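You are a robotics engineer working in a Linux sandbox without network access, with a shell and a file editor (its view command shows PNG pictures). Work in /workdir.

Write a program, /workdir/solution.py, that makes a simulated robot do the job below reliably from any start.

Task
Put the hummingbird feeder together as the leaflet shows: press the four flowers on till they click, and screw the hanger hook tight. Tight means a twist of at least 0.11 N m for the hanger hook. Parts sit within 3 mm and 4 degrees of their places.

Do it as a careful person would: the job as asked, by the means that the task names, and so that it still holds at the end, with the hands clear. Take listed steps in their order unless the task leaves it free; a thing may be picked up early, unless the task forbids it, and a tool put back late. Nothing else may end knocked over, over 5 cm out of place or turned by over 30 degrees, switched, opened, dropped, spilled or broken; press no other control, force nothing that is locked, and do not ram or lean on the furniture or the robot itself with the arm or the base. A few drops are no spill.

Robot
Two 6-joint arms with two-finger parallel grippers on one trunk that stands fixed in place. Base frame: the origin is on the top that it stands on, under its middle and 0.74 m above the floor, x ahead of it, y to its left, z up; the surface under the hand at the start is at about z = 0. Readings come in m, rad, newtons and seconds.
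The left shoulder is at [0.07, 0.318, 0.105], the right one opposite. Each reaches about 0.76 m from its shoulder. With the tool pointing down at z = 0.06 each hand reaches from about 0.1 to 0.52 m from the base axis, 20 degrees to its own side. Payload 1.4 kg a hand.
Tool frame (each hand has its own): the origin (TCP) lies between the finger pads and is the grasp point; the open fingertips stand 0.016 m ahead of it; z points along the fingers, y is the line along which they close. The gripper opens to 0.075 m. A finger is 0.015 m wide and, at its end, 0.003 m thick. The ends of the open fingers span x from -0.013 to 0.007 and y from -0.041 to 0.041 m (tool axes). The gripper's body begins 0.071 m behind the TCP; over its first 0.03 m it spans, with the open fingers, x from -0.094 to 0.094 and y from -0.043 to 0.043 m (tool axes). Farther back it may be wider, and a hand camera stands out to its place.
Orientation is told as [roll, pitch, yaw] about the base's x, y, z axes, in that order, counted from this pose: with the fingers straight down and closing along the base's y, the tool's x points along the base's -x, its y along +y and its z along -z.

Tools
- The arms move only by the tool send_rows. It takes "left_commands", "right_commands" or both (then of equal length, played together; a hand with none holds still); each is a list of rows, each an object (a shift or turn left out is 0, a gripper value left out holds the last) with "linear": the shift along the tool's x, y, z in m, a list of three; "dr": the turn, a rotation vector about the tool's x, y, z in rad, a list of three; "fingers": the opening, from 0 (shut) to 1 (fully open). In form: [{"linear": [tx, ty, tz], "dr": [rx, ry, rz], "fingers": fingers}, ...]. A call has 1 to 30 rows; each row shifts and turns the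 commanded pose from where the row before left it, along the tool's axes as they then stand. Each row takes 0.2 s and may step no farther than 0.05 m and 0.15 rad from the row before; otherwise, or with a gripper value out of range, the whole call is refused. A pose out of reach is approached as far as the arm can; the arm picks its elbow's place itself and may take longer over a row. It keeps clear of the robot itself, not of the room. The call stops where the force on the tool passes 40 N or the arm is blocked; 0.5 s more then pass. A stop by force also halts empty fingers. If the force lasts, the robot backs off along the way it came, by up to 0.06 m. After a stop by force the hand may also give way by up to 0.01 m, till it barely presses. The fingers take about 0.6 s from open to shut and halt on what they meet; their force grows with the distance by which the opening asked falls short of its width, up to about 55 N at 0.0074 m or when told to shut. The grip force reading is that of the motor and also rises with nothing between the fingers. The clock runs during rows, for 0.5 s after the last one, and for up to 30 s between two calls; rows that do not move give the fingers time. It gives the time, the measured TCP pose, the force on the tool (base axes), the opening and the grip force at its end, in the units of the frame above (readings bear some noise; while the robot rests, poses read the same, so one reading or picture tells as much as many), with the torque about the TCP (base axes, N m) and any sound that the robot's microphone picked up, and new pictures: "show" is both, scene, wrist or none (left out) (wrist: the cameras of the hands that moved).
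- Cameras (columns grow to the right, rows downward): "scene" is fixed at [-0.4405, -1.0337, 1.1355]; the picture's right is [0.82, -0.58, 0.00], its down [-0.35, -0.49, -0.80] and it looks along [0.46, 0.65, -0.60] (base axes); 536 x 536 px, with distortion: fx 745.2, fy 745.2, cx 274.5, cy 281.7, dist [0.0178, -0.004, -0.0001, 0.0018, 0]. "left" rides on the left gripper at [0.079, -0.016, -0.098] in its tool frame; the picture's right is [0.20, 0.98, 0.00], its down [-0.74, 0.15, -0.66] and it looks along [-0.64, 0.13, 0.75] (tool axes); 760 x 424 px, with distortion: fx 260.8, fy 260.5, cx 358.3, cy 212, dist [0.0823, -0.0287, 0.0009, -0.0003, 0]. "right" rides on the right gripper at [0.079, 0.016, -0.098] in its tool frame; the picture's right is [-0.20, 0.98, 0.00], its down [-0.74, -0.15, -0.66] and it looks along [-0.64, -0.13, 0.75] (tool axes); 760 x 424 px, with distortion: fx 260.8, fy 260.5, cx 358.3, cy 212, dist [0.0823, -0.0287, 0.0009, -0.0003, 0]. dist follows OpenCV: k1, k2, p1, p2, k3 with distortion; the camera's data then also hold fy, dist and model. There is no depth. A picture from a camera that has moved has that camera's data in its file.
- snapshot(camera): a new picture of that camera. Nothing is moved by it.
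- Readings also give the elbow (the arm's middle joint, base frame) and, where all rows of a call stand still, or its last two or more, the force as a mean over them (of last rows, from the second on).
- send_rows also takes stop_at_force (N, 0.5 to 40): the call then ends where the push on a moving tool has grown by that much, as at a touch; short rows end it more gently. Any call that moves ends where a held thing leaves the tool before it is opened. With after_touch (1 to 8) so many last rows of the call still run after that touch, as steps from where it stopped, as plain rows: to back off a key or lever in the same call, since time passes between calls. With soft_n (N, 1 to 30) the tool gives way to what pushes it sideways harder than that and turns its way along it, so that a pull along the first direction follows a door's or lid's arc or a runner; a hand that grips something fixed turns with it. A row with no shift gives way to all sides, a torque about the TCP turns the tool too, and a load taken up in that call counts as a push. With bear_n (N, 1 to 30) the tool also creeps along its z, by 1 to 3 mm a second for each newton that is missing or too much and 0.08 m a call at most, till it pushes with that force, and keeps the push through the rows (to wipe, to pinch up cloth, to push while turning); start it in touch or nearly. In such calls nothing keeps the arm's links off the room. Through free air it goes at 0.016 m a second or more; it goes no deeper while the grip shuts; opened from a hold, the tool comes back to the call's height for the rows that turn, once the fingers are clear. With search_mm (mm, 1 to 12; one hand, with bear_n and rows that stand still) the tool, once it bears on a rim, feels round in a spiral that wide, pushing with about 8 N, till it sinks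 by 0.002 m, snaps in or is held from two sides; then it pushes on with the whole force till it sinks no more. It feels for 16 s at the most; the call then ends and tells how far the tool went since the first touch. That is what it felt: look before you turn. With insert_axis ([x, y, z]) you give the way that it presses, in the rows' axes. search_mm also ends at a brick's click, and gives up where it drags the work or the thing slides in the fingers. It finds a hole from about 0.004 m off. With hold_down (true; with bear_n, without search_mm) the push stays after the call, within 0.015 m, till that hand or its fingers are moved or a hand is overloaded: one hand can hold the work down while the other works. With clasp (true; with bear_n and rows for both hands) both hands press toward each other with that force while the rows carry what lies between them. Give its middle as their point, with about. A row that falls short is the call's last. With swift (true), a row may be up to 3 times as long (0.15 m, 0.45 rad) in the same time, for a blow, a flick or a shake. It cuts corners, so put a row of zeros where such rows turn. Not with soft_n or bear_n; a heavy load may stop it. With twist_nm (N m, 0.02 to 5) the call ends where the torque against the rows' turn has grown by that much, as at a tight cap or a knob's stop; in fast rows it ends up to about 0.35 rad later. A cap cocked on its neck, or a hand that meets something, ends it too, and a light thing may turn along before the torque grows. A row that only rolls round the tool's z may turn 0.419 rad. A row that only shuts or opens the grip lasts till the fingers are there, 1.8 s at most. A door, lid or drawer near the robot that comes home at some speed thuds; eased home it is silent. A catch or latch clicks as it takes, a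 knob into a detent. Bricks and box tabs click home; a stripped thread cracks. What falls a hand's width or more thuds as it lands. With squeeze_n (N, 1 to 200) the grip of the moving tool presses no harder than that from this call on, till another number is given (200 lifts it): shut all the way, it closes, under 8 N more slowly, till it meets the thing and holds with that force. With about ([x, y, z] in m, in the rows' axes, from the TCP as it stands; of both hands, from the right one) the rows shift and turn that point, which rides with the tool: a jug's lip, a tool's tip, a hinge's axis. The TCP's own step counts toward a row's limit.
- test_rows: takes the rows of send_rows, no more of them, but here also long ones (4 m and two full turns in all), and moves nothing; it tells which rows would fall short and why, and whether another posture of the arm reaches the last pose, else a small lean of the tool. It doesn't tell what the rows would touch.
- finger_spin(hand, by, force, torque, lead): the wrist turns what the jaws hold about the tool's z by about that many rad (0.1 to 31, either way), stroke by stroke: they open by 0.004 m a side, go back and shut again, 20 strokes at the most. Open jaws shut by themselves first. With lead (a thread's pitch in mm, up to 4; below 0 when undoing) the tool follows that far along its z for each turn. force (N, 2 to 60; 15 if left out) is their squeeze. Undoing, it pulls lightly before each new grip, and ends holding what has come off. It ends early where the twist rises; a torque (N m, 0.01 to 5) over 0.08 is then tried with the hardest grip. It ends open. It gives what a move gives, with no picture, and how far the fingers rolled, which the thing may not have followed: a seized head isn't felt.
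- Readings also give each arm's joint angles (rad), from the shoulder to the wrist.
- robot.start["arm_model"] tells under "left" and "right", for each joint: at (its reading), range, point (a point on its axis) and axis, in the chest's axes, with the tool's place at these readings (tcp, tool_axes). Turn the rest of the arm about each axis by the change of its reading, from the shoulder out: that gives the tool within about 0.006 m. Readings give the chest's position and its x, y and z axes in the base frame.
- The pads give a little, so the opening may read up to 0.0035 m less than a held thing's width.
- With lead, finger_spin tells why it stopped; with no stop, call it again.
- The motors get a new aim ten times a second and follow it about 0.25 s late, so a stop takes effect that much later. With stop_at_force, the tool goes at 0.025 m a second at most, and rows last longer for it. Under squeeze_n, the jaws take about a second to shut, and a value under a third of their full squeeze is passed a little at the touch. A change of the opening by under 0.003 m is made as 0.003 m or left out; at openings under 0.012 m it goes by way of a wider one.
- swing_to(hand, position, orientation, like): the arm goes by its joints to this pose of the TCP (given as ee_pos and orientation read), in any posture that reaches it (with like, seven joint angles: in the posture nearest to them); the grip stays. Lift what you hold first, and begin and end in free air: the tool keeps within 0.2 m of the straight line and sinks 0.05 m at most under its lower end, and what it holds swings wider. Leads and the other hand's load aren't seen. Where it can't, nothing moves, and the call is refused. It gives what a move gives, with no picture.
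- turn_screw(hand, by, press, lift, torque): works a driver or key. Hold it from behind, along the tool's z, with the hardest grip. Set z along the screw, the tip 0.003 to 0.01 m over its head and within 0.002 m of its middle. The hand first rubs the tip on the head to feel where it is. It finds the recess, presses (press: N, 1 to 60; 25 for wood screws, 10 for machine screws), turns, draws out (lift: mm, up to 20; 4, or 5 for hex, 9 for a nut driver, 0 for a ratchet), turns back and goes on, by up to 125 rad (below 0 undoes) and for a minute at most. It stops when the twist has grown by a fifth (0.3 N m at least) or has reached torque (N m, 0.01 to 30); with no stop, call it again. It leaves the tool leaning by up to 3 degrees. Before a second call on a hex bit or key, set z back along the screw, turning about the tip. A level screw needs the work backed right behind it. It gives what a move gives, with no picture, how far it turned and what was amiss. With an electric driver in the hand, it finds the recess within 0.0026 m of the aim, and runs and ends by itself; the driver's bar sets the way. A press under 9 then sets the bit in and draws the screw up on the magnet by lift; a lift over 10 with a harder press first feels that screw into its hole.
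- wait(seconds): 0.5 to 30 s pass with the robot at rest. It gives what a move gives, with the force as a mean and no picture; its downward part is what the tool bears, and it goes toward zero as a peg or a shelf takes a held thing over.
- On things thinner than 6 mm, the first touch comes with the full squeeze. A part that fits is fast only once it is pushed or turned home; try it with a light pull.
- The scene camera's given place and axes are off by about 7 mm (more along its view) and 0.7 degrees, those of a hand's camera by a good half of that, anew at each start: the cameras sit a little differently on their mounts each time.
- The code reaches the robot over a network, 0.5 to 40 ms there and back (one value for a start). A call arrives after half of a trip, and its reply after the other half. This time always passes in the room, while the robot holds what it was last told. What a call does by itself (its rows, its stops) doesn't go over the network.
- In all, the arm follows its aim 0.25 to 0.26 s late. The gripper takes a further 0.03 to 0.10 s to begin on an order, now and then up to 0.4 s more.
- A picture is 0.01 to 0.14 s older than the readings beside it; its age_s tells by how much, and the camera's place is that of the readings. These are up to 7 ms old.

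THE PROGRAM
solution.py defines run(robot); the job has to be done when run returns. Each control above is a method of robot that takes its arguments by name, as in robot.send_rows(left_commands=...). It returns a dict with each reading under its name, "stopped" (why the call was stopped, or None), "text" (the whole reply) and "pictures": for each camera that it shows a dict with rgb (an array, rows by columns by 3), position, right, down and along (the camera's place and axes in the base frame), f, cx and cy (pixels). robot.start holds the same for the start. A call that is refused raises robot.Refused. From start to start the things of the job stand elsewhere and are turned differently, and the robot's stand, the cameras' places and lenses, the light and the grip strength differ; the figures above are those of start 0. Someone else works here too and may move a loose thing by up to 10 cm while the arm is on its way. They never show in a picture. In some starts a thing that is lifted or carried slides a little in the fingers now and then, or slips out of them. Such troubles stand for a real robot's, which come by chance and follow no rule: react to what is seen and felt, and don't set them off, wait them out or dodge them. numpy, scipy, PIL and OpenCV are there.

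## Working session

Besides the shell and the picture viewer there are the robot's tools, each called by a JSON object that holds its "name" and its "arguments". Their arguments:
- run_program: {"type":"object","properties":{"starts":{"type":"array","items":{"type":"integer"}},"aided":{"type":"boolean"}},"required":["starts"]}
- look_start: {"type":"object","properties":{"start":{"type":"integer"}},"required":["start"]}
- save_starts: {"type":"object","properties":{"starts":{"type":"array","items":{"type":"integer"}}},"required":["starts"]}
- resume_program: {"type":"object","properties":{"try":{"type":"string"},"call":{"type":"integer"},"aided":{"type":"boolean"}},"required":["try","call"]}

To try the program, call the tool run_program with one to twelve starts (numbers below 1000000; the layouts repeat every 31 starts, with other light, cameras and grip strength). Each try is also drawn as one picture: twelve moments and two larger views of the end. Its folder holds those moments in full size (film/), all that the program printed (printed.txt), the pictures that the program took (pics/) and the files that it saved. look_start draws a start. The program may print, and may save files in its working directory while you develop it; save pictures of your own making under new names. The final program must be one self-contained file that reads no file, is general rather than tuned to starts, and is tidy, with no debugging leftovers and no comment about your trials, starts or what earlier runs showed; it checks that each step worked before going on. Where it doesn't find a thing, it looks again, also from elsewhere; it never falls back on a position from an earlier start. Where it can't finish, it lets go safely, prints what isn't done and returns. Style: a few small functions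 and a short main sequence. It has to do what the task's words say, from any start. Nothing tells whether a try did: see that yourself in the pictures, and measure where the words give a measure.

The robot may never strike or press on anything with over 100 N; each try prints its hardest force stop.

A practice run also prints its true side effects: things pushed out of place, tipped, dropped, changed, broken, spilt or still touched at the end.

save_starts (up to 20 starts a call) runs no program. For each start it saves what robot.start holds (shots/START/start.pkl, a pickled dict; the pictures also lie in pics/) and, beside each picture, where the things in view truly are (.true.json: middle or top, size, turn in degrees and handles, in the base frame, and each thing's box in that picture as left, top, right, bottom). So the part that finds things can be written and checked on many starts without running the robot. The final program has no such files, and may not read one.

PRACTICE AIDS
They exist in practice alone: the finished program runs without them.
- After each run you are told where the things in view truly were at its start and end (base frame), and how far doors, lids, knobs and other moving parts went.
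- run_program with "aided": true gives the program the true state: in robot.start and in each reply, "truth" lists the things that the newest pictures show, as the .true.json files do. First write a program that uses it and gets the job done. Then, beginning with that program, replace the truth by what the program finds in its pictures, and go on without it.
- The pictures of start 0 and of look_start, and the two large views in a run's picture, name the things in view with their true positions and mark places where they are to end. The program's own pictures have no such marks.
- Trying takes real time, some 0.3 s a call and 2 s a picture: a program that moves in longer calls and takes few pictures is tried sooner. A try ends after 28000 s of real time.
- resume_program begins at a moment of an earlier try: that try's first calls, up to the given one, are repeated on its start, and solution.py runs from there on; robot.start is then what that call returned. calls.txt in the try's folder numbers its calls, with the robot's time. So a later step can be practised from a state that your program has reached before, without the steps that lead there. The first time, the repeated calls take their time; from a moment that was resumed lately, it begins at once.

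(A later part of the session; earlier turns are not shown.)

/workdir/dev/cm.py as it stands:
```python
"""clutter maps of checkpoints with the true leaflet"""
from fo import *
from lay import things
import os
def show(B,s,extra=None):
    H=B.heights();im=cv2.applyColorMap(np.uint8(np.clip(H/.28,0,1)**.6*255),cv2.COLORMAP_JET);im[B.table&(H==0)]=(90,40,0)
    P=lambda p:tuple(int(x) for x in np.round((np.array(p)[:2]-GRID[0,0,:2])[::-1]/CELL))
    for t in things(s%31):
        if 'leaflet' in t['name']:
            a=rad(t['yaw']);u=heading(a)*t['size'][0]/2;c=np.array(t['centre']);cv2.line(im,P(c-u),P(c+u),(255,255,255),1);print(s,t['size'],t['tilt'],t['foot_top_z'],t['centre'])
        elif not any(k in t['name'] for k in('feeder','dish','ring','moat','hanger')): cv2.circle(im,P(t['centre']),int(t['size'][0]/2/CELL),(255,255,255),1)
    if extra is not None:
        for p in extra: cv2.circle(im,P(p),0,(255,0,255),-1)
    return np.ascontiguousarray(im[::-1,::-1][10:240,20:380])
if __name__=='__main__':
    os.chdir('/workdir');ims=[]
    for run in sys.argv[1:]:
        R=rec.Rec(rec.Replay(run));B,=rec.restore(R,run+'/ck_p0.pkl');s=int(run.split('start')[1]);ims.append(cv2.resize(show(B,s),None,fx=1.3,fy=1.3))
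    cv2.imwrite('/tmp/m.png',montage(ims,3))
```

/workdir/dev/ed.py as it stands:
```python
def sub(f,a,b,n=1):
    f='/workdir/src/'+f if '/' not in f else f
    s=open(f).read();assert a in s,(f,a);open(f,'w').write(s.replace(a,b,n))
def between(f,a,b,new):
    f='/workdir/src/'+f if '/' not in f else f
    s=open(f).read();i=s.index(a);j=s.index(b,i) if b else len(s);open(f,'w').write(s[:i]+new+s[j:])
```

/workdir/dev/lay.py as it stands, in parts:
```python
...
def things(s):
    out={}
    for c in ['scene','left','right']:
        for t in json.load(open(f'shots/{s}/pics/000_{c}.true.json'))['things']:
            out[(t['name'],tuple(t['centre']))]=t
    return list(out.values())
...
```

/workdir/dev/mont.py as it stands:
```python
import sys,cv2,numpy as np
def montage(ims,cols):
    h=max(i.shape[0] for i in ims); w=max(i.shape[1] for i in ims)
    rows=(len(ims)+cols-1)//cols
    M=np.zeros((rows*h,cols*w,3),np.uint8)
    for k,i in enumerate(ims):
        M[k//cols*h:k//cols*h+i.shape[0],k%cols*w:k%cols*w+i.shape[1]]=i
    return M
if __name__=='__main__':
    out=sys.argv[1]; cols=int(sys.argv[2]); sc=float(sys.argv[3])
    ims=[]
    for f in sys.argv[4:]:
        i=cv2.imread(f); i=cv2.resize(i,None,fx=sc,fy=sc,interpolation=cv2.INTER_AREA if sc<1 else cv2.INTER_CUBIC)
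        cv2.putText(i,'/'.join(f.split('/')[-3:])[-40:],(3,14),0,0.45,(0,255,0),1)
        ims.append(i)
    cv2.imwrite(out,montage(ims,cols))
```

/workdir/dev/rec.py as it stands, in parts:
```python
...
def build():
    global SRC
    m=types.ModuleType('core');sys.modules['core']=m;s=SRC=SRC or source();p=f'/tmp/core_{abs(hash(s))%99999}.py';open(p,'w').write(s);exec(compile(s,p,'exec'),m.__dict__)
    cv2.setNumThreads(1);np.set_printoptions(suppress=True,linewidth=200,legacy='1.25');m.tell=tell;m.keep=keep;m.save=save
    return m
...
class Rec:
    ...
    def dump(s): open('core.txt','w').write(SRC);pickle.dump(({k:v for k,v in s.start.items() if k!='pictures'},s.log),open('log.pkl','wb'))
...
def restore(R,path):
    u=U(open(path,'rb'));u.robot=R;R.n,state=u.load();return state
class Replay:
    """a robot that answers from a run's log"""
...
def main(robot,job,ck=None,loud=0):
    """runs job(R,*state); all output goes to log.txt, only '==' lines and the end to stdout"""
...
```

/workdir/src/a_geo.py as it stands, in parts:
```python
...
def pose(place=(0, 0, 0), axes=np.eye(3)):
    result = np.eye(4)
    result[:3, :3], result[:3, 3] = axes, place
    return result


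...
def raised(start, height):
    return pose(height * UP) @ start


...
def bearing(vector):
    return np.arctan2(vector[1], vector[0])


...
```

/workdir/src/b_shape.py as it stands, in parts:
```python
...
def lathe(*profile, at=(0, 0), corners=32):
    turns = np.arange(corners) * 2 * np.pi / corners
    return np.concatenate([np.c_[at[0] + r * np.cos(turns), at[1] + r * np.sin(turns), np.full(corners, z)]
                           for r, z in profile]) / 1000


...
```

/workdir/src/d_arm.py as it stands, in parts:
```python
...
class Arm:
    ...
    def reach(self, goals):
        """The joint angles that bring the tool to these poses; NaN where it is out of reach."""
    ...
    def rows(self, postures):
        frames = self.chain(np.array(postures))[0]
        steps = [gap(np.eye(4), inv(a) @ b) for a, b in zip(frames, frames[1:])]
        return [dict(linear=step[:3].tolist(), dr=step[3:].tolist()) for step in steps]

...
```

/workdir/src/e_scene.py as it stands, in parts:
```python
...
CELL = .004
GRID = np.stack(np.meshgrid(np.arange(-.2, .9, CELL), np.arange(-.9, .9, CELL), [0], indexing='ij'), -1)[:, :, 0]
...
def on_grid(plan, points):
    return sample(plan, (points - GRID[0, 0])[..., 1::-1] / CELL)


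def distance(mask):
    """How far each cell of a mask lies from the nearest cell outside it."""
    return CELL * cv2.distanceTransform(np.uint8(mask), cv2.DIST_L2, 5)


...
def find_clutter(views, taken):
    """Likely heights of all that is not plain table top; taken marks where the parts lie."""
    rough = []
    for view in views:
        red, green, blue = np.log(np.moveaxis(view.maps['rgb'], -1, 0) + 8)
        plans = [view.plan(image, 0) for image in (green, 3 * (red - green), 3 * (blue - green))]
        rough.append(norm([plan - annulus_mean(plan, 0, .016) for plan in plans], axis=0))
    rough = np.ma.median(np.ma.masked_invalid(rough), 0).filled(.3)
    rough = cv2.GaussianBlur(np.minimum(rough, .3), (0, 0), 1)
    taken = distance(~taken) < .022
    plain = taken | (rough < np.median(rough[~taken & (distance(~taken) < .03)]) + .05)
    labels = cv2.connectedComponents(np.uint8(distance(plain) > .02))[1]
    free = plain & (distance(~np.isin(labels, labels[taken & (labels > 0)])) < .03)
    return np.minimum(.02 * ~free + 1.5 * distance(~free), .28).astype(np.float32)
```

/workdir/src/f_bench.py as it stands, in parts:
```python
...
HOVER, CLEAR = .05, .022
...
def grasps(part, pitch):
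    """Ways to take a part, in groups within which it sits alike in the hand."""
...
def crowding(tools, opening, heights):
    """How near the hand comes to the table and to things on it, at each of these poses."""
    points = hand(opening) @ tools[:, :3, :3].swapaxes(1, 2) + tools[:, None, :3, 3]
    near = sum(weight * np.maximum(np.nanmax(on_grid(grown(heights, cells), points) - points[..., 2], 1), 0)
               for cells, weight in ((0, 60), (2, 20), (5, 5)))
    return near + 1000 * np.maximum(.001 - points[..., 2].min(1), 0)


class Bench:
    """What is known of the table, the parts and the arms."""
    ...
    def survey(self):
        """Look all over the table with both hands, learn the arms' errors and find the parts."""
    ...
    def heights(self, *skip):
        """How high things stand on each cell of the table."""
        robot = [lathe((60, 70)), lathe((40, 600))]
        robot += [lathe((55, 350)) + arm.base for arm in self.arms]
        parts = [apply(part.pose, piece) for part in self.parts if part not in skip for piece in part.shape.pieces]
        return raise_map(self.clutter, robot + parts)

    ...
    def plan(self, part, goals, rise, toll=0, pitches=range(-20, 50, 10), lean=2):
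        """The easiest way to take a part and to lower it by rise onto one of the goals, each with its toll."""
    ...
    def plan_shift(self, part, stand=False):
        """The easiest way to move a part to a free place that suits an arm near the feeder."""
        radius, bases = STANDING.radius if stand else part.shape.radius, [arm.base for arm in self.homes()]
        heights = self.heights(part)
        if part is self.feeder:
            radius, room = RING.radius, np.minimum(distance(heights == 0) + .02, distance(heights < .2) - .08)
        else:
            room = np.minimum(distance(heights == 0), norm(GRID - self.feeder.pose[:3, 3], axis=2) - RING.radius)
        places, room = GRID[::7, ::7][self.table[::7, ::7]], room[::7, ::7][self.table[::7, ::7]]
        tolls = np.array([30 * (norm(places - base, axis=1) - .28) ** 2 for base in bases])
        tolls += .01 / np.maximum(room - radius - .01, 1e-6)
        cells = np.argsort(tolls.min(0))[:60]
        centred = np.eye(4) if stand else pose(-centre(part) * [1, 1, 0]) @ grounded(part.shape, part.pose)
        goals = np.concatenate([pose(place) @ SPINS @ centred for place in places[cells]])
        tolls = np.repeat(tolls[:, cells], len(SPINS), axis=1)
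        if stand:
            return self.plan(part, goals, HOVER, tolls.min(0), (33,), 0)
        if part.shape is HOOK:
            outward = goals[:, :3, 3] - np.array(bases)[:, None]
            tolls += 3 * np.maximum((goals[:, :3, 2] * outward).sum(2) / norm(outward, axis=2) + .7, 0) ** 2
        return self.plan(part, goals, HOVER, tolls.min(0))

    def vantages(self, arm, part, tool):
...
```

View /workdir/start0/pics/000_scene.png

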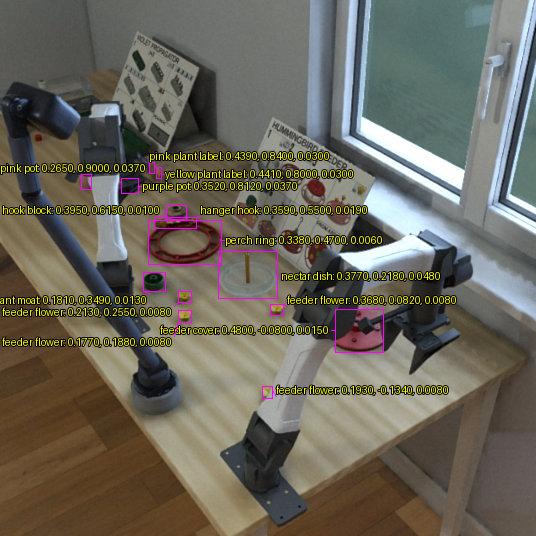

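```bash
cd /workdir; cat dev/fo.py | head -40; cd dev; python cm.py runs/024_start7 runs/024_start17 runs/024_start0 runs/024_start12 runs/024_start30 runs/024_start5; cd ..; cat runs/024_start7/log.txt | head -40
```

```text
"""offline fits"""
import sys,pickle,glob;sys.path.insert(0,'/workdir/dev')
import rec
C=rec.build();from core import *
from mont import montage
class FV(View):
    eye=None
    def __init__(s,e):
        Picture.__init__(s,rec.load_pic(e['file']));s.eye=e['eye'];s.arm=s.joints=s.lead=None
        s.hidden=np.unpackbits(e['hidden'])[:424*760].reshape(424,760).astype(np.float32)
def fits(*runs): return [e for r in runs for f in sorted(glob.glob(f'/workdir/runs/{r}/fits.pkl')) for e in pickle.load(open(f,'rb'))]
def draw(c,tag='',W=620,H=420):
    R=c.dev_rows;uv=R[:,6:8];b=np.array([*np.maximum(uv.min(0)-12,0),*(uv.max(0)+12)]).astype(int)
    im=c.data['rgb'][b[1]:b[3],b[0]:b[2],::-1];k=min(W/im.shape[1],H/im.shape[0]);im=cv2.resize(im,None,fx=k,fy=k,interpolation=cv2.INTER_CUBIC)
    for q,o in zip(uv,R[:,5]): cv2.circle(im,tuple(np.round((q-b[:2])*k+(k-1)/2).astype(int)),1,(0,255,0) if abs(o)<1 else (255,0,0),-1)
    cv2.putText(im,tag,(3,14),0,.5,(255,255,255));return im
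7 [0.42, 0.193, 0.265] 0 [0.0, 0.265] [0.609, 0.191, 0.133]
12 [0.42, 0.193, 0.265] 0 [0.0, 0.265] [0.621, 0.044, 0.133]
5 [0.42, 0.193, 0.265] 0 [0.0, 0.265] [0.609, 0.304, 0.133]
chi 2.47 14.0 [('dish', 3.9), ('ring', 1.7), ('over', 6.8)]
chi 1.24 14.0 [('dish', 3.9), ('ring', 1.7), ('over', 6.8), ('ower', 4.0), ('ower', 3.6), ('ower', 2.8), ('ower', 2.5), ('moat', 3.7), ('hook', 0.7)]
 dish [-9. -1.];  ring [-3. 13.]; cover [-16. -10.]; lower [-9. -6.]; lower [-12.  -2.]; lower [-12.  -7.]; lower [-8. -6.];  moat [-9.  1.];  hook [-5. -7.]; 
== checkpoint p0 call 67 t 103 cpu 13 real 137
 take hanger hook left cost 2.42 pitch 0 [ 0.25  0.78  1.17  1.19  1.53 -0.41]
   vantage [0. 0. 0.] -0.9
   spot hanger hook 0.87 0.87 [2.2 3.2 1.3]
  [75 125s] down 25 e[ 1.6 -0.8  1.1] 0.3d f[11 -5  1] w24.4 
  [76 127s] down 13 e[-1.5 -0.   2.4] 0.2d f[10 -4  1] w24.4 
  [77 128s] down 0 e[-2.2  0.1 13. ] 0.2d f[-2 -1  9] w24.1 
TROUBLE the fingers met something by the hanger hook
== checkpoint trouble call 77 t 128 cpu 14 real 165
Traceback (most recent call last):
  File "/workdir/dev/rec.py", line 97, in main
    with contextlib.redirect_stdout(out): job(R,*state)
                                          ~~~^^^^^^^^^^
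  File "solution.py", line 7, in job
    try: assemble(B)
         ~~~~~~~~^^^
  File "/tmp/core_18121.py", line 1382, in assemble
    make_room(bench)
    ~~~~~~~~~^^^^^^^
  File "/tmp/core_18121.py", line 1169, in make_room
    shift(bench, part)
    ~~~~~^^^^^^^^^^^^^
  File "/tmp/core_18121.py", line 1143, in shift
    plan = take(bench, part, lambda: bench.plan_shift(part))
  File "/tmp/core_18121.py", line 1112, in take
    raise Trouble(f'the fingers met something by the {part.shape.name}')
core.Trouble: the fingers met something by the hanger hook
```

View /tmp/m.png

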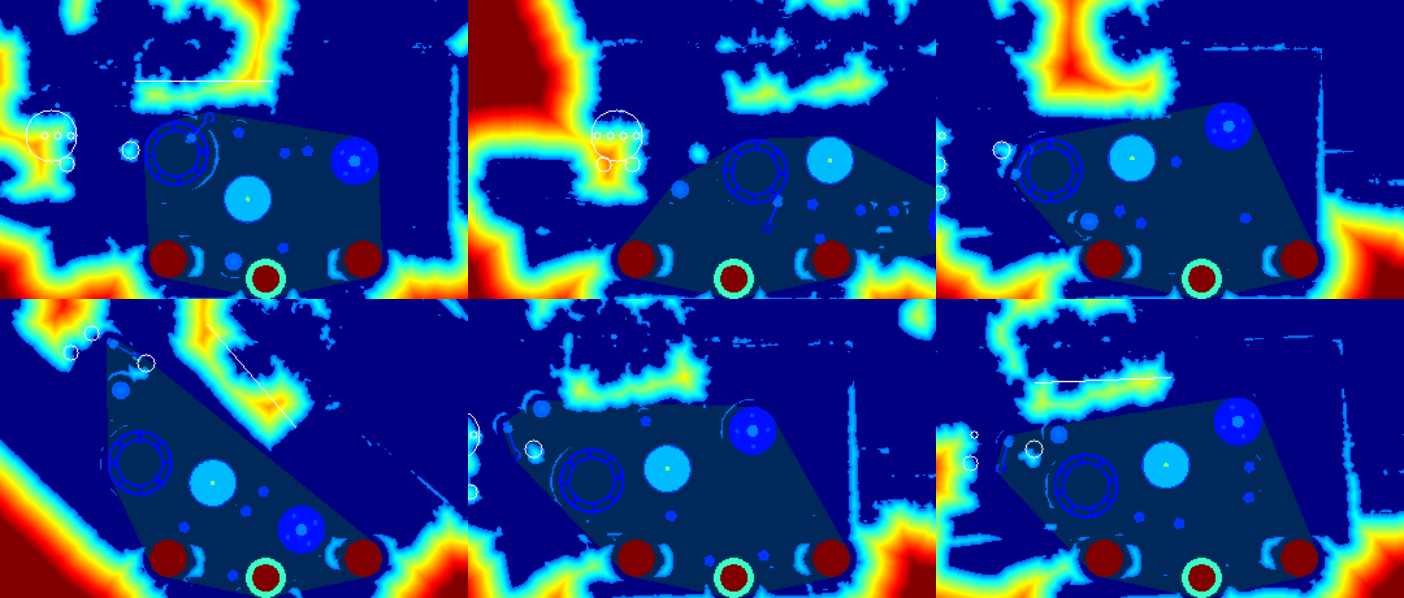

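```bash
cd /workdir; tail -45 runs/024_start17/log.txt | head -28 | cut -c1-200; cat > /tmp/t1.py <<'E'
import sys;sys.path.insert(0,'/workdir/dev')
from fo import *
run='/workdir/runs/024_start17'
R=rec.Rec(rec.Replay(run));B,=rec.restore(R,run+'/ck_p0.pkl')
for a in B.arms: a.bias=0*PLAY;print(a.base,a.limits.T.round(2))
for p in B.parts: print(p.shape.name,p.pose[:3,3].round(3),[norm(p.pose[:3,3]-a.base).round(3) for a in B.arms])
f=min((p for p in B.parts if p.shape is FLOWER),key=lambda p:norm(p.pose[:3,3]-B.arms[1].base))
H=B.heights(f)
for a in B.arms:
  for pitch in range(-50,70,10):
    T=np.array(grasps(f,rad(pitch))[0]);j=a.reach(np.array([T,raised(T,HOVER)]));ok=np.isfinite(j[...,0]).all(0);c=crowding(T,.05,H)
    print(a.hand,pitch,[(int(15*k),round(float(c[k]),1)) for k in np.flatnonzero(ok)])
E
python /tmp/t1.py
```

```text
   barred [ 0.53 -0.6   2.65  1.04  1.54 -0.04]
 take feeder flower right cost 22.63 pitch -20 [ 0.68 -0.15  2.5   1.08  1.59 -0.14]
   barred [ 0.68 -0.15  2.5   1.08  1.59 -0.14]
 take feeder flower right cost 23.24 pitch -10 [ 0.4  -0.37  2.58  1.05  1.52  0.09]
   barred [ 0.4  -0.37  2.58  1.05  1.52  0.09]
 take feeder flower right cost 26.73 pitch 20 [ 0.52 -1.14  2.74  1.13  1.54 -0.05]
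   barred [ 0.52 -1.14  2.74  1.13  1.54 -0.05]
 take feeder flower right cost 27.34 pitch 10 [ 0.49 -0.86  2.7   1.07  1.58  0.18]
   barred [ 0.49 -0.86  2.7   1.07  1.58  0.18]
 take feeder flower right cost 27.34 pitch 10 [ 0.56 -0.86  2.7   1.07  1.5  -0.27]
   barred [ 0.56 -0.86  2.7   1.07  1.5  -0.27]
 take feeder flower right cost 28.63 pitch 20 [ 0.61 -1.12  2.74  1.13  1.66  0.29]
   barred [ 0.61 -1.12  2.74  1.13  1.66  0.29]
 take feeder flower right cost 28.63 pitch 20 [ 0.42 -1.12  2.74  1.13  1.42 -0.39]
   barred [ 0.42 -1.12  2.74  1.13  1.42 -0.39]
 take feeder flower right cost 29.36 pitch 20 [ 0.7  -1.08  2.74  1.15  1.76  0.62]
   barred [ 0.7  -1.08  2.74  1.15  1.76  0.62]
 take feeder flower right cost 29.37 pitch 30 [ 1.02 -1.34  2.77  1.25  1.89  0.64]
   barred [ 1.02 -1.34  2.77  1.25  1.89  0.64]
 take feeder flower right cost 29.43 pitch 30 [-0.01 -1.32  2.76  1.26  1.18 -0.78]
   barred [-0.01 -1.32  2.76  1.26  1.18 -0.78]
 take feeder flower right cost 29.71 pitch -10 [ 0.79 -0.39  2.59  1.06  1.59 -0.3 ]
   barred [ 0.79 -0.39  2.59  1.06  1.59 -0.3 ]
TROUBLE there is no way to take the feeder flower
== checkpoint trouble call 265 t 358 cpu 27 real 579
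Traceback (most recent call last):
  File "/workdir/dev/rec.py", line 97, in main
    with contextlib.redirect_stdout(out): job(R,*state)
[0.06 0.3  0.  ] [[-2.58 -1.54  0.03 -1.54  0.03 -2.06]
 [ 3.02  2.06  3.05  1.54  3.11  2.06]]
[ 0.06 -0.3   0.  ] [[-2.58 -1.54  0.03 -1.54  0.03 -2.06]
 [ 3.02  2.06  3.05  1.54  3.11  2.06]]
nectar dish [ 0.365 -0.296  0.   ] [0.669, 0.305]
perch ring [ 0.329 -0.066 -0.   ] [0.455, 0.357]
feeder cover [ 0.169 -0.673 -0.   ] [0.979, 0.388]
feeder flower [ 0.122 -0.265  0.   ] [0.568, 0.072]
feeder flower [ 0.229 -0.243  0.   ] [0.568, 0.179]
feeder flower [ 0.211 -0.391 -0.   ] [0.708, 0.177]
feeder flower [ 0.209 -0.492 -0.   ] [0.806, 0.243]
ant moat [0.275 0.165 0.   ] [0.254, 0.512]
hanger hook [ 0.253 -0.142  0.013] [0.483, 0.25]
left -50 []
left -40 [(30, 20.1)]
left -30 []
left -20 []
left -10 []
left 0 []
left 10 []
left 20 []
left 30 [(255, 29.1), (270, 29.4), (285, 29.4), (300, 29.4)]
left 40 [(225, 21.4), (240, 27.8), (255, 29.0), (270, 29.4), (285, 29.4), (300, 29.4), (315, 29.4), (330, 29.4)]
left 50 [(225, 16.6), (240, 36.1), (255, 37.0), (270, 37.0), (285, 37.0), (300, 37.0), (315, 37.0), (330, 37.0)]
left 60 [(210, 41.1), (225, 42.4), (240, 60.5), (255, 61.3), (270, 61.3), (285, 61.3), (300, 61.3), (315, 61.3), (330, 61.3)]
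right -50 [(0, 33.7), (15, 23.3), (30, 14.4), (45, 27.1), (60, 33.7), (75, 34.2), (90, 34.2), (105, 34.3), (120, 34.3), (135, 34.4), (150, 34.4), (165, 34.5), (180, 34.8), (225, 35.2), (240, 34.8), (255, 34.5), (270, 34.4), (285, 34.3), (300, 34.3), (315, 34.3), (330, 34.2), (345, 33.7)]
right -40 [(0, 28.7), (15, 20.1), (30, 20.1), (45, 22.6), (60, 28.7), (75, 29.1), (90, 29.1), (105, 29.1), (120, 29.1), (135, 29.1), (150, 29.1), (165, 29.0), (180, 29.0), (240, 29.0), (255, 29.1), (270, 29.1), (285, 29.1), (300, 29.1), (315, 29.1), (330, 29.1), (345, 28.7)]
right -30 [(0, 28.8), (15, 21.3), (30, 21.3), (45, 21.3), (60, 28.8), (75, 28.8), (90, 29.2), (105, 29.2), (120, 29.2), (135, 29.2), (150, 29.2), (165, 28.9), (255, 29.1), (270, 29.2), (285, 29.2), (300, 29.2), (315, 29.2), (330, 29.2), (345, 28.8)]
right -20 [(0, 29.0), (15, 22.4), (30, 22.4), (45, 21.7), (60, 29.0), (75, 29.0), (90, 29.3), (105, 29.3), (120, 29.3), (135, 29.3), (150, 29.3), (165, 29.1), (255, 29.1), (270, 29.3), (285, 29.3), (300, 29.3), (315, 29.3), (330, 29.3), (345, 29.0)]
right -10 [(0, 29.2), (15, 22.8), (30, 22.8), (45, 22.8), (60, 29.2), (75, 29.2), (90, 29.3), (105, 29.3), (120, 29.3), (135, 29.3), (150, 29.3), (165, 29.1), (255, 29.3), (270, 29.3), (285, 29.3), (300, 29.3), (315, 29.3), (330, 29.3), (345, 29.2)]
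right 0 [(0, 29.4), (15, 23.3), (30, 22.3), (45, 23.4), (60, 29.4), (75, 29.4), (90, 29.4), (105, 29.4), (120, 29.4), (135, 29.4), (150, 29.4), (165, 29.2), (255, 29.4), (270, 29.4), (285, 29.4), (300, 29.4), (315, 29.4), (330, 29.4), (345, 29.4)]
right 10 [(0, 29.4), (15, 27.0), (30, 23.9), (45, 27.0), (60, 29.4), (75, 29.4), (90, 29.4), (105, 29.4), (120, 29.4), (135, 29.4), (150, 29.4), (270, 29.4), (285, 29.4), (300, 29.4), (315, 29.4), (330, 29.4), (345, 29.4)]
right 20 [(0, 28.6), (15, 27.9), (30, 26.0), (45, 27.9), (60, 29.2), (75, 29.4), (90, 29.4), (105, 29.4), (120, 29.4), (300, 29.4), (315, 29.4), (330, 29.4), (345, 29.4)]
right 30 [(0, 28.7), (15, 27.9), (30, 27.0), (45, 28.0), (60, 28.7), (345, 29.2)]
right 40 []
right 50 []
right 60 []
```

```bash
cd /workdir; cat dev/mont.py; ls runs/024_start17/pics | head -40 | tr '\n' ' '; python - <<'E'
import sys;sys.path.insert(0,'dev')
from lay import things
import numpy as np
for s in range(31):
    T=[t for t in things(s) if any(k in t['name'] for k in('feeder ','dish','ring','moat','hanger')) and 'leaflet' not in t['name']]
    out=[]
    for t in T:
        c=np.array(t['centre'][:2])
        for nm,b in (('L',(.06,.3)),('R',(.06,-.3)),('M',(0,0))):
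            d=np.hypot(*(c-b))
            if d<.135+ (t['size'][0]/2 if t['size'][0]>.1 else 0): out.append(f"{t['name'][-6:]} {nm} {d:.3f} @{np.degrees(np.arctan2(*(c-b)[::-1])):.0f}")
    print(s,len(T),out)
E
python - <<'E'
import cv2,glob,sys
sys.path.insert(0,'/workdir/dev')
from mont import montage
f=sorted(glob.glob('/workdir/runs/024_start17/pics/*.png'))
print(f[:22])
a=cv2.imread('/workdir/shots/17/pics/000_scene.png')
cv2.imwrite('/tmp/m.png',cv2.resize(a[200:536,100:436],None,fx=2.5,fy=2.5,interpolation=cv2.INTER_CUBIC))
E
```

```text
import sys,cv2,numpy as np
def montage(ims,cols):
    h=max(i.shape[0] for i in ims); w=max(i.shape[1] for i in ims)
    rows=(len(ims)+cols-1)//cols
    M=np.zeros((rows*h,cols*w,3),np.uint8)
    for k,i in enumerate(ims):
        M[k//cols*h:k//cols*h+i.shape[0],k%cols*w:k%cols*w+i.shape[1]]=i
    return M
if __name__=='__main__':
    out=sys.argv[1]; cols=int(sys.argv[2]); sc=float(sys.argv[3])
    ims=[]
    for f in sys.argv[4:]:
        i=cv2.imread(f); i=cv2.resize(i,None,fx=sc,fy=sc,interpolation=cv2.INTER_AREA if sc<1 else cv2.INTER_CUBIC)
        cv2.putText(i,'/'.join(f.split('/')[-3:])[-40:],(3,14),0,0.45,(0,255,0),1)
        ims.append(i)
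    cv2.imwrite(out,montage(ims,cols))
000_left.json 000_left.png 000_right.json 000_right.png 000_scene.json 000_scene.png 010_left.json 010_left.png 014_left.json 014_left.png 017_left.json 017_left.png 023_left.json 023_left.png 028_left.json 028_left.png 033_left.json 033_left.png 038_left.json 038_left.png 043_left.json 043_left.png 050_right.json 050_right.png 054_right.json 054_right.png 059_right.json 059_right.png 063_right.json 063_right.png 070_right.json 070_right.png 073_right.json 073_right.png 078_right.json 078_right.png 082_right.json 082_right.png 090_right.json 090_right.png 0 9 ['t moat L 0.131 @22']
1 9 ['r dish M 0.197 @-1']
2 8 ['r dish M 0.181 @22', 'flower L 0.112 @-41']
3 9 ['flower M 0.094 @-46']
4 9 []
5 9 []
6 9 []
7 9 ['t moat M 0.116 @58', 'flower M 0.119 @-25']
8 9 ['t moat L 0.112 @33', 'flower L 0.127 @-23']
9 9 [' cover M 0.194 @-15', 'flower L 0.134 @-12', 'flower M 0.121 @97']
10 8 []
11 9 []
12 9 [' cover R 0.200 @66', ' cover M 0.182 @-40', 'flower L 0.119 @-27', 'flower M 0.102 @84']
13 8 ['h ring L 0.197 @21']
14 9 []
15 9 []
16 8 [' cover M 0.183 @-22', 'flower M 0.110 @69']
17 9 ['flower R 0.085 @27']
18 9 ['t moat M 0.134 @41', 'flower M 0.107 @-30']
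19 9 ['r dish L 0.202 @-48', 't moat L 0.132 @42']
20 8 ['h ring L 0.193 @1', 'flower M 0.127 @61', 'flower M 0.083 @-15']
21 9 []
22 8 ['h ring L 0.185 @27']
23 9 ['flower M 0.103 @23']
24 9 [' cover M 0.177 @-19']
25 9 ['h ring L 0.224 @42', 'flower M 0.134 @-10']
26 9 ['h ring L 0.219 @41']
27 9 ['h ring L 0.181 @17']
28 9 ['flower R 0.097 @40']
29 9 ['t moat M 0.110 @-54', 'flower R 0.102 @31']
30 9 ['flower M 0.093 @52', 'flower M 0.115 @-52']
['/workdir/runs/024_start17/pics/000_left.png', '/workdir/runs/024_start17/pics/000_right.png', '/workdir/runs/024_start17/pics/000_scene.png', '/workdir/runs/024_start17/pics/010_left.png', '/workdir/runs/024_start17/pics/014_left.png', '/workdir/runs/024_start17/pics/017_left.png', '/workdir/runs/024_start17/pics/023_left.png', '/workdir/runs/024_start17/pics/028_left.png', '/workdir/runs/024_start17/pics/033_left.png', '/workdir/runs/024_start17/pics/038_left.png', '/workdir/runs/024_start17/pics/043_left.png', '/workdir/runs/024_start17/pics/050_right.png', '/workdir/runs/024_start17/pics/054_right.png', '/workdir/runs/024_start17/pics/059_right.png', '/workdir/runs/024_start17/pics/063_right.png', '/workdir/runs/024_start17/pics/070_right.png', '/workdir/runs/024_start17/pics/073_right.png', '/workdir/runs/024_start17/pics/078_right.png', '/workdir/runs/024_start17/pics/082_right.png', '/workdir/runs/024_start17/pics/090_right.png', '/workdir/runs/024_start17/pics/102_right.png', '/workdir/runs/024_start17/pics/114_right.png']
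```

View /tmp/m.png

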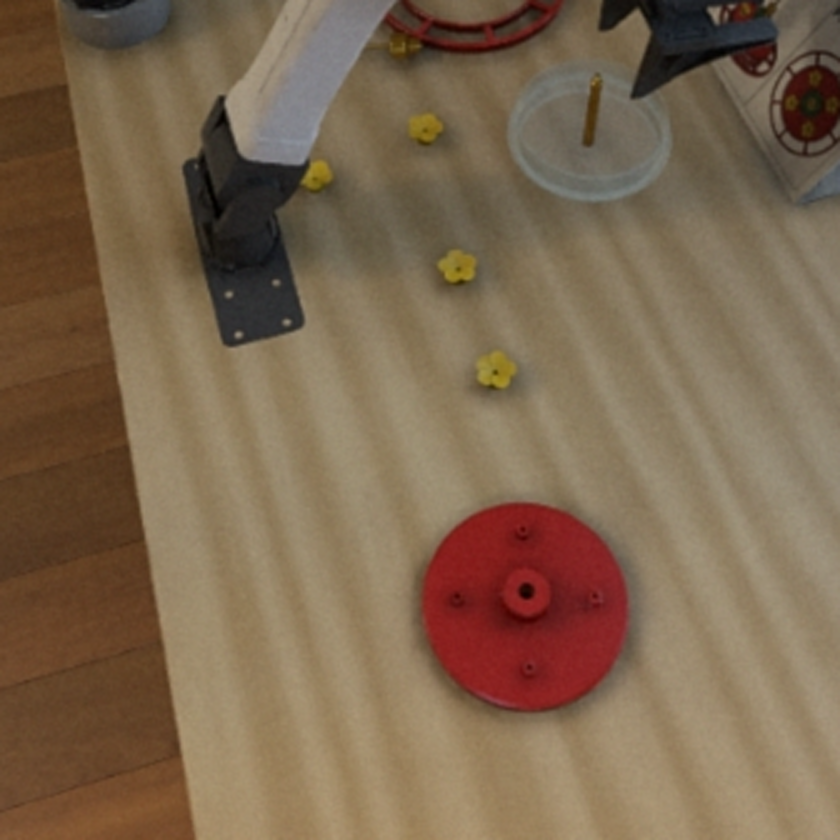

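```bash
cd /workdir; grep "== check" runs/024_start17/log.txt; cp solution.py dev/driver_full.py; cat > solution.py <<'E'
import sys; sys.path.insert(0,'/workdir/dev')
import rec
C=rec.build();from core import *
rec.LIMIT[0]=700
def job(R,B):
    for a in B.arms: a.bias=0*PLAY
    f=min((p for p in B.parts if p.shape is FLOWER),key=lambda p:norm(p.pose[:3,3]-B.arms[1].base))
    print(f.pose[:3,3],[a.joints.round(2) for a in B.arms]);first=True
    for a in B.arms:
      for pitch in range(-60,70,10):
        T=np.array(grasps(f,rad(pitch))[0]);j=a.reach(np.array([T,raised(T,HOVER)]));ok=np.isfinite(j[...,0]).all(0)
        out=[]
        for k in np.flatnonzero(ok):
            t=R.test_rows(**{a.hand+'_commands':a.rows(np.linspace(a.aim,j[0,k],8))})['text']
            if '7 (row' not in t: out.append(int(15*k))
            elif first: print(t);first=False
        print(a.hand,pitch,ok.sum(),out)
def run(robot):
    rec.main(robot,job,'/workdir/runs/024_start17/ck_p0.pkl')
E
```

```text
== checkpoint p0 call 68 t 106 cpu 14 real 136
== checkpoint p1 call 118 t 189 cpu 18 real 255
== checkpoint p2 call 154 t 235 cpu 20 real 332
== checkpoint p3 call 218 t 311 cpu 22 real 492
== checkpoint p4 call 253 t 358 cpu 24 real 570
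== checkpoint trouble call 265 t 358 cpu 27 real 579
```

{"name": "resume_program", "arguments": {"try": "024_start17", "call": 68, "aided": true}}

```text
start 17: the program ran to its end; ended at 113 s after 207 calls; force stops 0; side effects: none; picture: runs/025_start17/film.png
truly, at the start (base frame, m): nectar dish middle [0.38, -0.289, 0.048], turned 32.0 degrees; perch ring middle [0.34, -0.058, 0.006], turned -93.0 degrees; feeder cover middle [0.191, -0.664, 0.015], turned -152.0 degrees; ant moat middle [0.28, 0.172, 0.013], turned -107.0 degrees; feeder flower middle [0.242, -0.238, 0.008], turned 143.0 degrees; feeder flower middle [0.135, -0.261, 0.008], turned 60.0 degrees; feeder flower middle [0.227, -0.488, 0.008], turned -66.0 degrees; feeder flower middle [0.227, -0.388, 0.008], turned 174.0 degrees; hanger hook middle [0.211, -0.12, 0.009], turned -109.0 degrees; yellow plant label middle [0.441, 0.3, 0.03], turned -90.0 degrees; purple pot middle [0.352, 0.312, 0.037], turned -90.0 degrees; pink plant label middle [0.439, 0.34, 0.03], turned -90.0 degrees; purple plant label middle [0.439, 0.38, 0.03], turned -90.0 degrees; label stand middle [0.44, 0.36, 0.011], turned -90.0 degrees; yellow pot middle [0.352, 0.4, 0.037], turned -90.0 degrees; blue plant label middle [0.439, 0.42, 0.03], turned -90.0 degrees
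truly, at the end (base frame, m): nectar dish middle [0.38, -0.289, 0.048], turned 32.0 degrees; perch ring middle [0.34, -0.058, 0.006], turned -93.0 degrees; feeder cover middle [0.191, -0.664, 0.015], turned -152.0 degrees; feeder flower middle [0.242, -0.238, 0.008], turned 143.0 degrees; feeder flower middle [0.135, -0.261, 0.008], turned 60.0 degrees; feeder flower middle [0.227, -0.488, 0.008], turned -66.0 degrees; feeder flower middle [0.227, -0.388, 0.008], turned 174.0 degrees; hanger hook middle [0.211, -0.12, 0.009], turned -109.0 degrees; pink pot middle [0.265, 0.4, 0.037], turned -90.0 degrees; purple pot middle [0.352, 0.312, 0.037], turned -90.0 degrees; yellow pot middle [0.352, 0.4, 0.037], turned -90.0 degrees; pink plant label middle [0.439, 0.34, 0.03], turned -90.0 degrees; purple plant label middle [0.439, 0.38, 0.03], turned -90.0 degrees; yellow plant label middle [0.441, 0.3, 0.03], turned -90.0 degrees; blue plant label middle [0.439, 0.42, 0.03], turned -90.0 degrees; label stand middle [0.44, 0.36, 0.011], turned -90.0 degrees

right 50 0 []
right 60 0 []
```

```bash
cd /workdir; cat runs/025_start17/log.txt | cut -c1-400
```

```text
[ 0.12249949 -0.26480519  0.        ] [array([-0.3 , -0.59,  1.7 ,  1.34,  1.57,  0.01]), array([-0.31, -0.59,  1.7 ,  1.37,  1.57, -0.  ])]
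left -60 0 []
left -50 0 []
left -40 1 [30]
left -30 0 []
left -20 0 []
left -10 0 []
left 0 0 []
left 10 0 []
left 20 0 []
left hand would fall short: row 7 (row 7: the arm would meet the other arm; short by 0.041 m and 0.087 rad; no clear posture reaches the last pose from here; it does with the tool turned by [-0.279, 0.401, -0.192] rad about the base axes)
left 30 4 []
left 40 8 [225]
left 50 8 [225, 240]
left 60 9 [210, 225, 240]
right -60 22 [0, 15, 30, 45, 300, 315, 330, 345]
right -50 22 [0, 15, 30, 45, 315, 330, 345]
right -40 21 [0, 15, 315, 330, 345]
right -30 19 [0, 315, 330, 345]
right -20 19 [330, 345]
right -10 19 [345]
right 0 19 []
right 10 17 []
right 20 13 []
right 30 6 []
right 40 0 []
right 50 0 []
right 60 0 []
```

```bash
cd /workdir; cat > /tmp/e.py <<'E'
import sys;sys.path.insert(0,'/workdir/dev')
from ed import *
sub('f_bench.py',"robot += [lathe((55, 350)) + arm.base for arm in self.arms]","robot += [lathe((42, 160)) + arm.base for arm in self.arms]")
sub('f_bench.py',"        return self.plan(part, goals, HOVER, tolls.min(0))\n","        return self.plan(part, goals, HOVER, tolls.min(0), range(-40, 60, 10))\n")
sub('e_scene.py',"""    return np.minimum(.02 * ~free + 1.5 * distance(~free), .28).astype(np.float32)
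""","""    _, labels, sizes, _ = cv2.connectedComponentsWithStats(np.uint8(distance(~free) > .012))
    large = np.float32((labels > 0) & (sizes[labels, cv2.CC_STAT_AREA] * CELL ** 2 > .01) & (GRID[..., 0] > .2))
    behind = np.nanmax([on_grid(large, share * GRID) for share in np.arange(.6, 1, .01)], 0) > .5
    free &= taken | ~behind
    return np.minimum(.02 * ~free + 2 * distance(~free), .28).astype(np.float32)
""")
E
python /tmp/e.py; cat dev/at.py | head -30; cat > /tmp/t2.py <<'E'
import sys;sys.path.insert(0,'/workdir/dev')
from cm import *
import os,time;os.chdir('/workdir')
ims=[]
for s in (7,17,0,12,30,5,1,22):
    run=f'runs/024_start{s}';R=rec.Rec(rec.Replay(run));B=Bench(R);B.survey();ims.append(cv2.resize(show(B,s),None,fx=1.1,fy=1.1))
    rec.P(open(f'/tmp/b{s}.pkl','wb')).dump((0,(B,)))
cv2.imwrite('/tmp/m.png',montage(ims,3))
E
python /tmp/t2.py 2>&1 | grep -v ^chi
```

```text
"""python dev/at.py RUN CALL...: pickles the program's Bench and innermost locals just before call CALL+1"""
import sys,os,io,contextlib;sys.path.insert(0,'/workdir/dev');import rec,pickle,numpy as np
run=os.path.abspath(sys.argv[1]);calls=[int(c) for c in sys.argv[2:]];os.makedirs('/tmp/rp',exist_ok=True);os.chdir('/tmp/rp')
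rec.SRC=open(run+'/core.txt').read();G={};exec(open(run+'/solution.py').read(),G);import core as C
L=[];old=C.View.locate
def loc(s,shape,guess,doubt,turns=None):
    r=old(s,shape,guess,doubt,turns);by=sys._getframe(1).f_code.co_name
    if by!='search': L.append(dict(n=rec.CUR.n,file=s.data['file'],by=by,name=shape.name,layers=shape.layers if shape.name=='feeder' else 0,holes=shape.holes,sign=shape.sign,eye=s.eye,guess=guess,doubt=doubt,turns=turns,hidden=np.packbits(s.hidden>0),q=r.quality,frame=r.frame,opening=s.opening,truth=rec.CUR.truth,mount=s.arm.mount))
    return r
C.View.locate=loc
oldread=C.Arm.read
def read(s,reply):
    oldread(s,reply)
    if rec.CUR.n in calls:
        f=sys._getframe(1);loc={}
        while f:
            for k,v in f.f_locals.items():
                if isinstance(v,(C.Bench,C.Arm,C.Part,C.Plan,np.ndarray,float)): loc.setdefault(k,v)
            f=f.f_back
        rec.P(open(f'{run}/ck_{rec.CUR.n}.pkl','wb')).dump((rec.CUR.n,loc));print('saved',rec.CUR.n,list(loc),file=sys.stderr)
C.Arm.read=read
try:
    with contextlib.redirect_stdout(io.StringIO()): G['run'](rec.Replay(run))
except Exception as e: print(repr(e))
pickle.dump(L,open(run+'/fits.pkl','wb'))
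7 [0.42, 0.193, 0.265] 0 [0.0, 0.265] [0.609, 0.191, 0.133]
12 [0.42, 0.193, 0.265] 0 [0.0, 0.265] [0.621, 0.044, 0.133]
5 [0.42, 0.193, 0.265] 0 [0.0, 0.265] [0.609, 0.304, 0.133]
1 [0.42, 0.193, 0.265] 0 [0.0, 0.265] [0.594, 0.099, 0.133]
22 [0.42, 0.193, 0.265] 0 [0.0, 0.265] [0.597, 0.211, 0.133]
```

View /tmp/m.png

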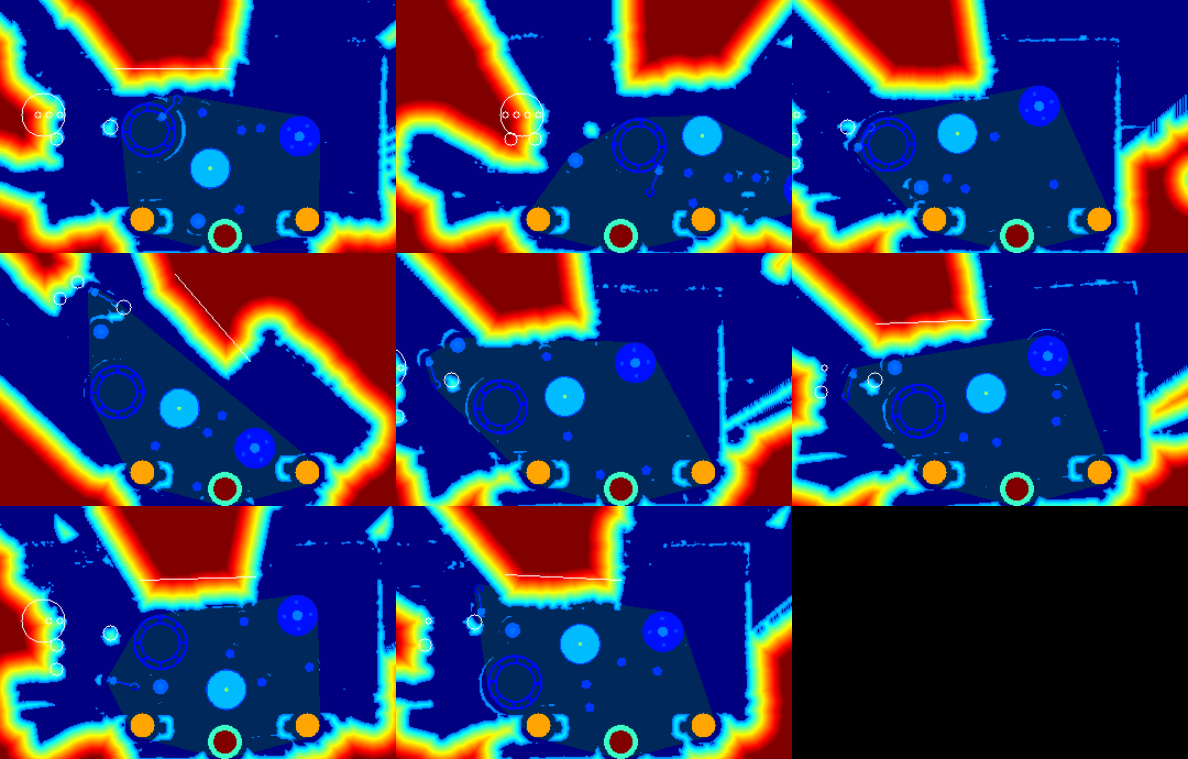

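```bash
cd /workdir; cat > /tmp/t3.py <<'E'
import sys;sys.path.insert(0,'/workdir/dev')
from cm import *
import time
for s in (7,17,0,12,30,5,1,22):
    R=rec.Rec(rec.Replay(f'/workdir/runs/024_start{s}'));B,=rec.restore(R,f'/tmp/b{s}.pkl');print('--',s)
    for p in B.parts[1:]:
        t=time.time();P=B.plan_shift(p)
        if P.cost>.6: print(p.shape.name,p.pose[:2,3].round(2),P.arm and P.arm.hand,'%.2f pitch %.0f yaw %.0f'%(P.cost,np.degrees(P.pitch),np.degrees(bearing(-P.grasp[:,0]))),P.arm.reach(P.grasp).round(2),P.arm.reach(P.release).round(2),P.release[:2,3].round(2),'%.1fs'%(time.time()-t))
E
python /tmp/t3.py
```

```text
-- 7
perch ring [0.38 0.28] left 10000.13 pitch 0 yaw 72 [-0.22  0.04  2.24  0.87  1.53  1.1 ] [-0.62  0.17  2.09  0.89  1.54  0.18] [0.27 0.43] 0.6s
feeder cover [ 0.36 -0.27] right 1.52 pitch 0 yaw -0 [0.08 0.37 1.79 0.95 1.54 0.09] [0.85 0.01 2.21 0.88 1.54 0.07] [ 0.19 -0.15] 0.7s
feeder flower [0.45 0.08] left 0.80 pitch 10 yaw -15 [0.47 0.73 1.23 1.   1.57 0.27] [ 0.04  0.3   1.9   0.78  1.5  -0.15] [0.38 0.28] 0.5s
feeder flower [ 0.1  -0.05] right 1.58 pitch 40 yaw 135 [ 1.12 -0.18  2.47  0.53  0.89 -1.14] [ 1.11 -0.07  2.38  0.52  0.88 -1.15] [ 0.11 -0.04] 1.2s
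feeder flower [ 0.39 -0.13] right 0.87 pitch 0 yaw 30 [ 0.48  0.63  1.43  1.04  1.54 -0.04] [1.1  0.14 2.11 0.85 1.54 0.06] [ 0.16 -0.09] 1.1s
feeder flower [ 0.38 -0.06] right 0.89 pitch 10 yaw 30 [0.63 0.57 1.5  0.85 1.56 0.11] [ 1.11 -0.04  2.27  0.69  1.55  0.07] [ 0.16 -0.09] 1.7s
ant moat [0.05 0.1 ] left 2.18 pitch 40 yaw -150 [ 1.15 -0.31  2.55  0.79  0.83 -1.36] [ 1.01 -0.43  2.62  0.74  0.85 -1.21] [0.08 0.11] 1.4s
hanger hook [0.42 0.24] left 3.27 pitch 10 yaw -42 [ 0.22  0.62  1.43  0.94  1.45 -0.44] [ 1.33  0.77  1.15  1.28  1.36 -1.95] [ 0.16 -0.14] 1.1s
-- 17
perch ring [ 0.33 -0.07] right 3.36 pitch 0 yaw 19 [0.44 0.47 1.67 0.95 1.54 0.06] [0.31 0.44 1.7  0.93 1.54 0.45] [ 0.37 -0.18] 1.8s
feeder cover [ 0.17 -0.67] right 0.83 pitch 10 yaw -75 [-1.28  0.47  1.59  0.84  1.54 -0.01] [-1.27  0.4   1.7   0.81  1.55 -0.01] [ 0.16 -0.64] 0.7s
feeder flower [ 0.12 -0.26] right 2.32 pitch -40 yaw 15 [0.37 0.27 2.35 1.18 1.48 0.04] [0.84 0.21 2.32 0.51 0.84 1.6 ] [ 0.14 -0.01] 0.9s
hanger hook [ 0.25 -0.14] right 0.81 pitch 0 yaw -22 [ 0.75 -0.01  2.27  0.83  1.54  1.09] [-0.64  0.48  1.64  0.96  1.54 -0.05] [ 0.33 -0.5 ] 1.2s
-- 0
ant moat [0.18 0.35] left 0.86 pitch 0 yaw -30 [-0.17 -0.39  2.55  0.98  1.58 -0.7 ] [1.08 0.27 1.93 0.93 1.57 0.03] [0.19 0.05] 0.7s
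hanger hook [0.31 0.59] left 0.78 pitch 0 yaw 147 [-0.8   0.49  1.63  1.01  1.58  1.76] [1.12 0.34 1.85 0.94 1.57 0.02] [0.19 0.03] 1.1s
-- 12
perch ring [0.35 0.39] left 0.66 pitch 0 yaw -21 [ 0.07  0.22  2.03  0.87  1.54 -0.3 ] [-0.09  0.04  2.24  0.85  1.54  0.06] [0.26 0.32] 0.6s
feeder cover [ 0.15 -0.11] right 0.81 pitch 0 yaw 60 [1.07 0.   2.22 1.01 1.59 0.04] [1.1  0.19 2.01 1.03 1.59 0.07] [ 0.16 -0.06] 1.1s
feeder flower [0.16 0.25] left 0.92 pitch -20 yaw -90 [ 1.   -0.12  2.48  1.05  1.73 -0.55] [0.99 0.3  2.01 0.92 1.2  1.23] [0.14 0.02] 0.7s
feeder flower [0.01 0.1 ] left 3.47 pitch -30 yaw 15 [ 1.2  -0.12  2.55  0.76  1.    1.44] [0.89 0.26 2.15 0.81 1.01 1.38] [0.14 0.03] 1.1s
ant moat [0.57 0.45] left 0.95 pitch 20 yaw -0 [-0.27  1.    0.75  1.02  1.45 -0.26] [ 1.29 -0.17  2.36  0.75  1.23 -1.04] [0.11 0.08] 0.4sTraceback (most recent call last):
  File "/tmp/t3.py", line 8, in <module>
    if P.cost>.6: print(p.shape.name,p.pose[:2,3].round(2),P.arm and P.arm.hand,'%.2f pitch %.0f yaw %.0f'%(P.cost,np.degrees(P.pitch),np.degrees(bearing(-P.grasp[:,0]))),P.arm.reach(P.grasp).round(2),P.arm.reach(P.release).round(2),P.release[:2,3].round(2),'%.1fs'%(time.time()-t))
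                                                                                                                                                           ~~~~~~~^^^^^
TypeError: 'NoneType' object is not subscriptable
```

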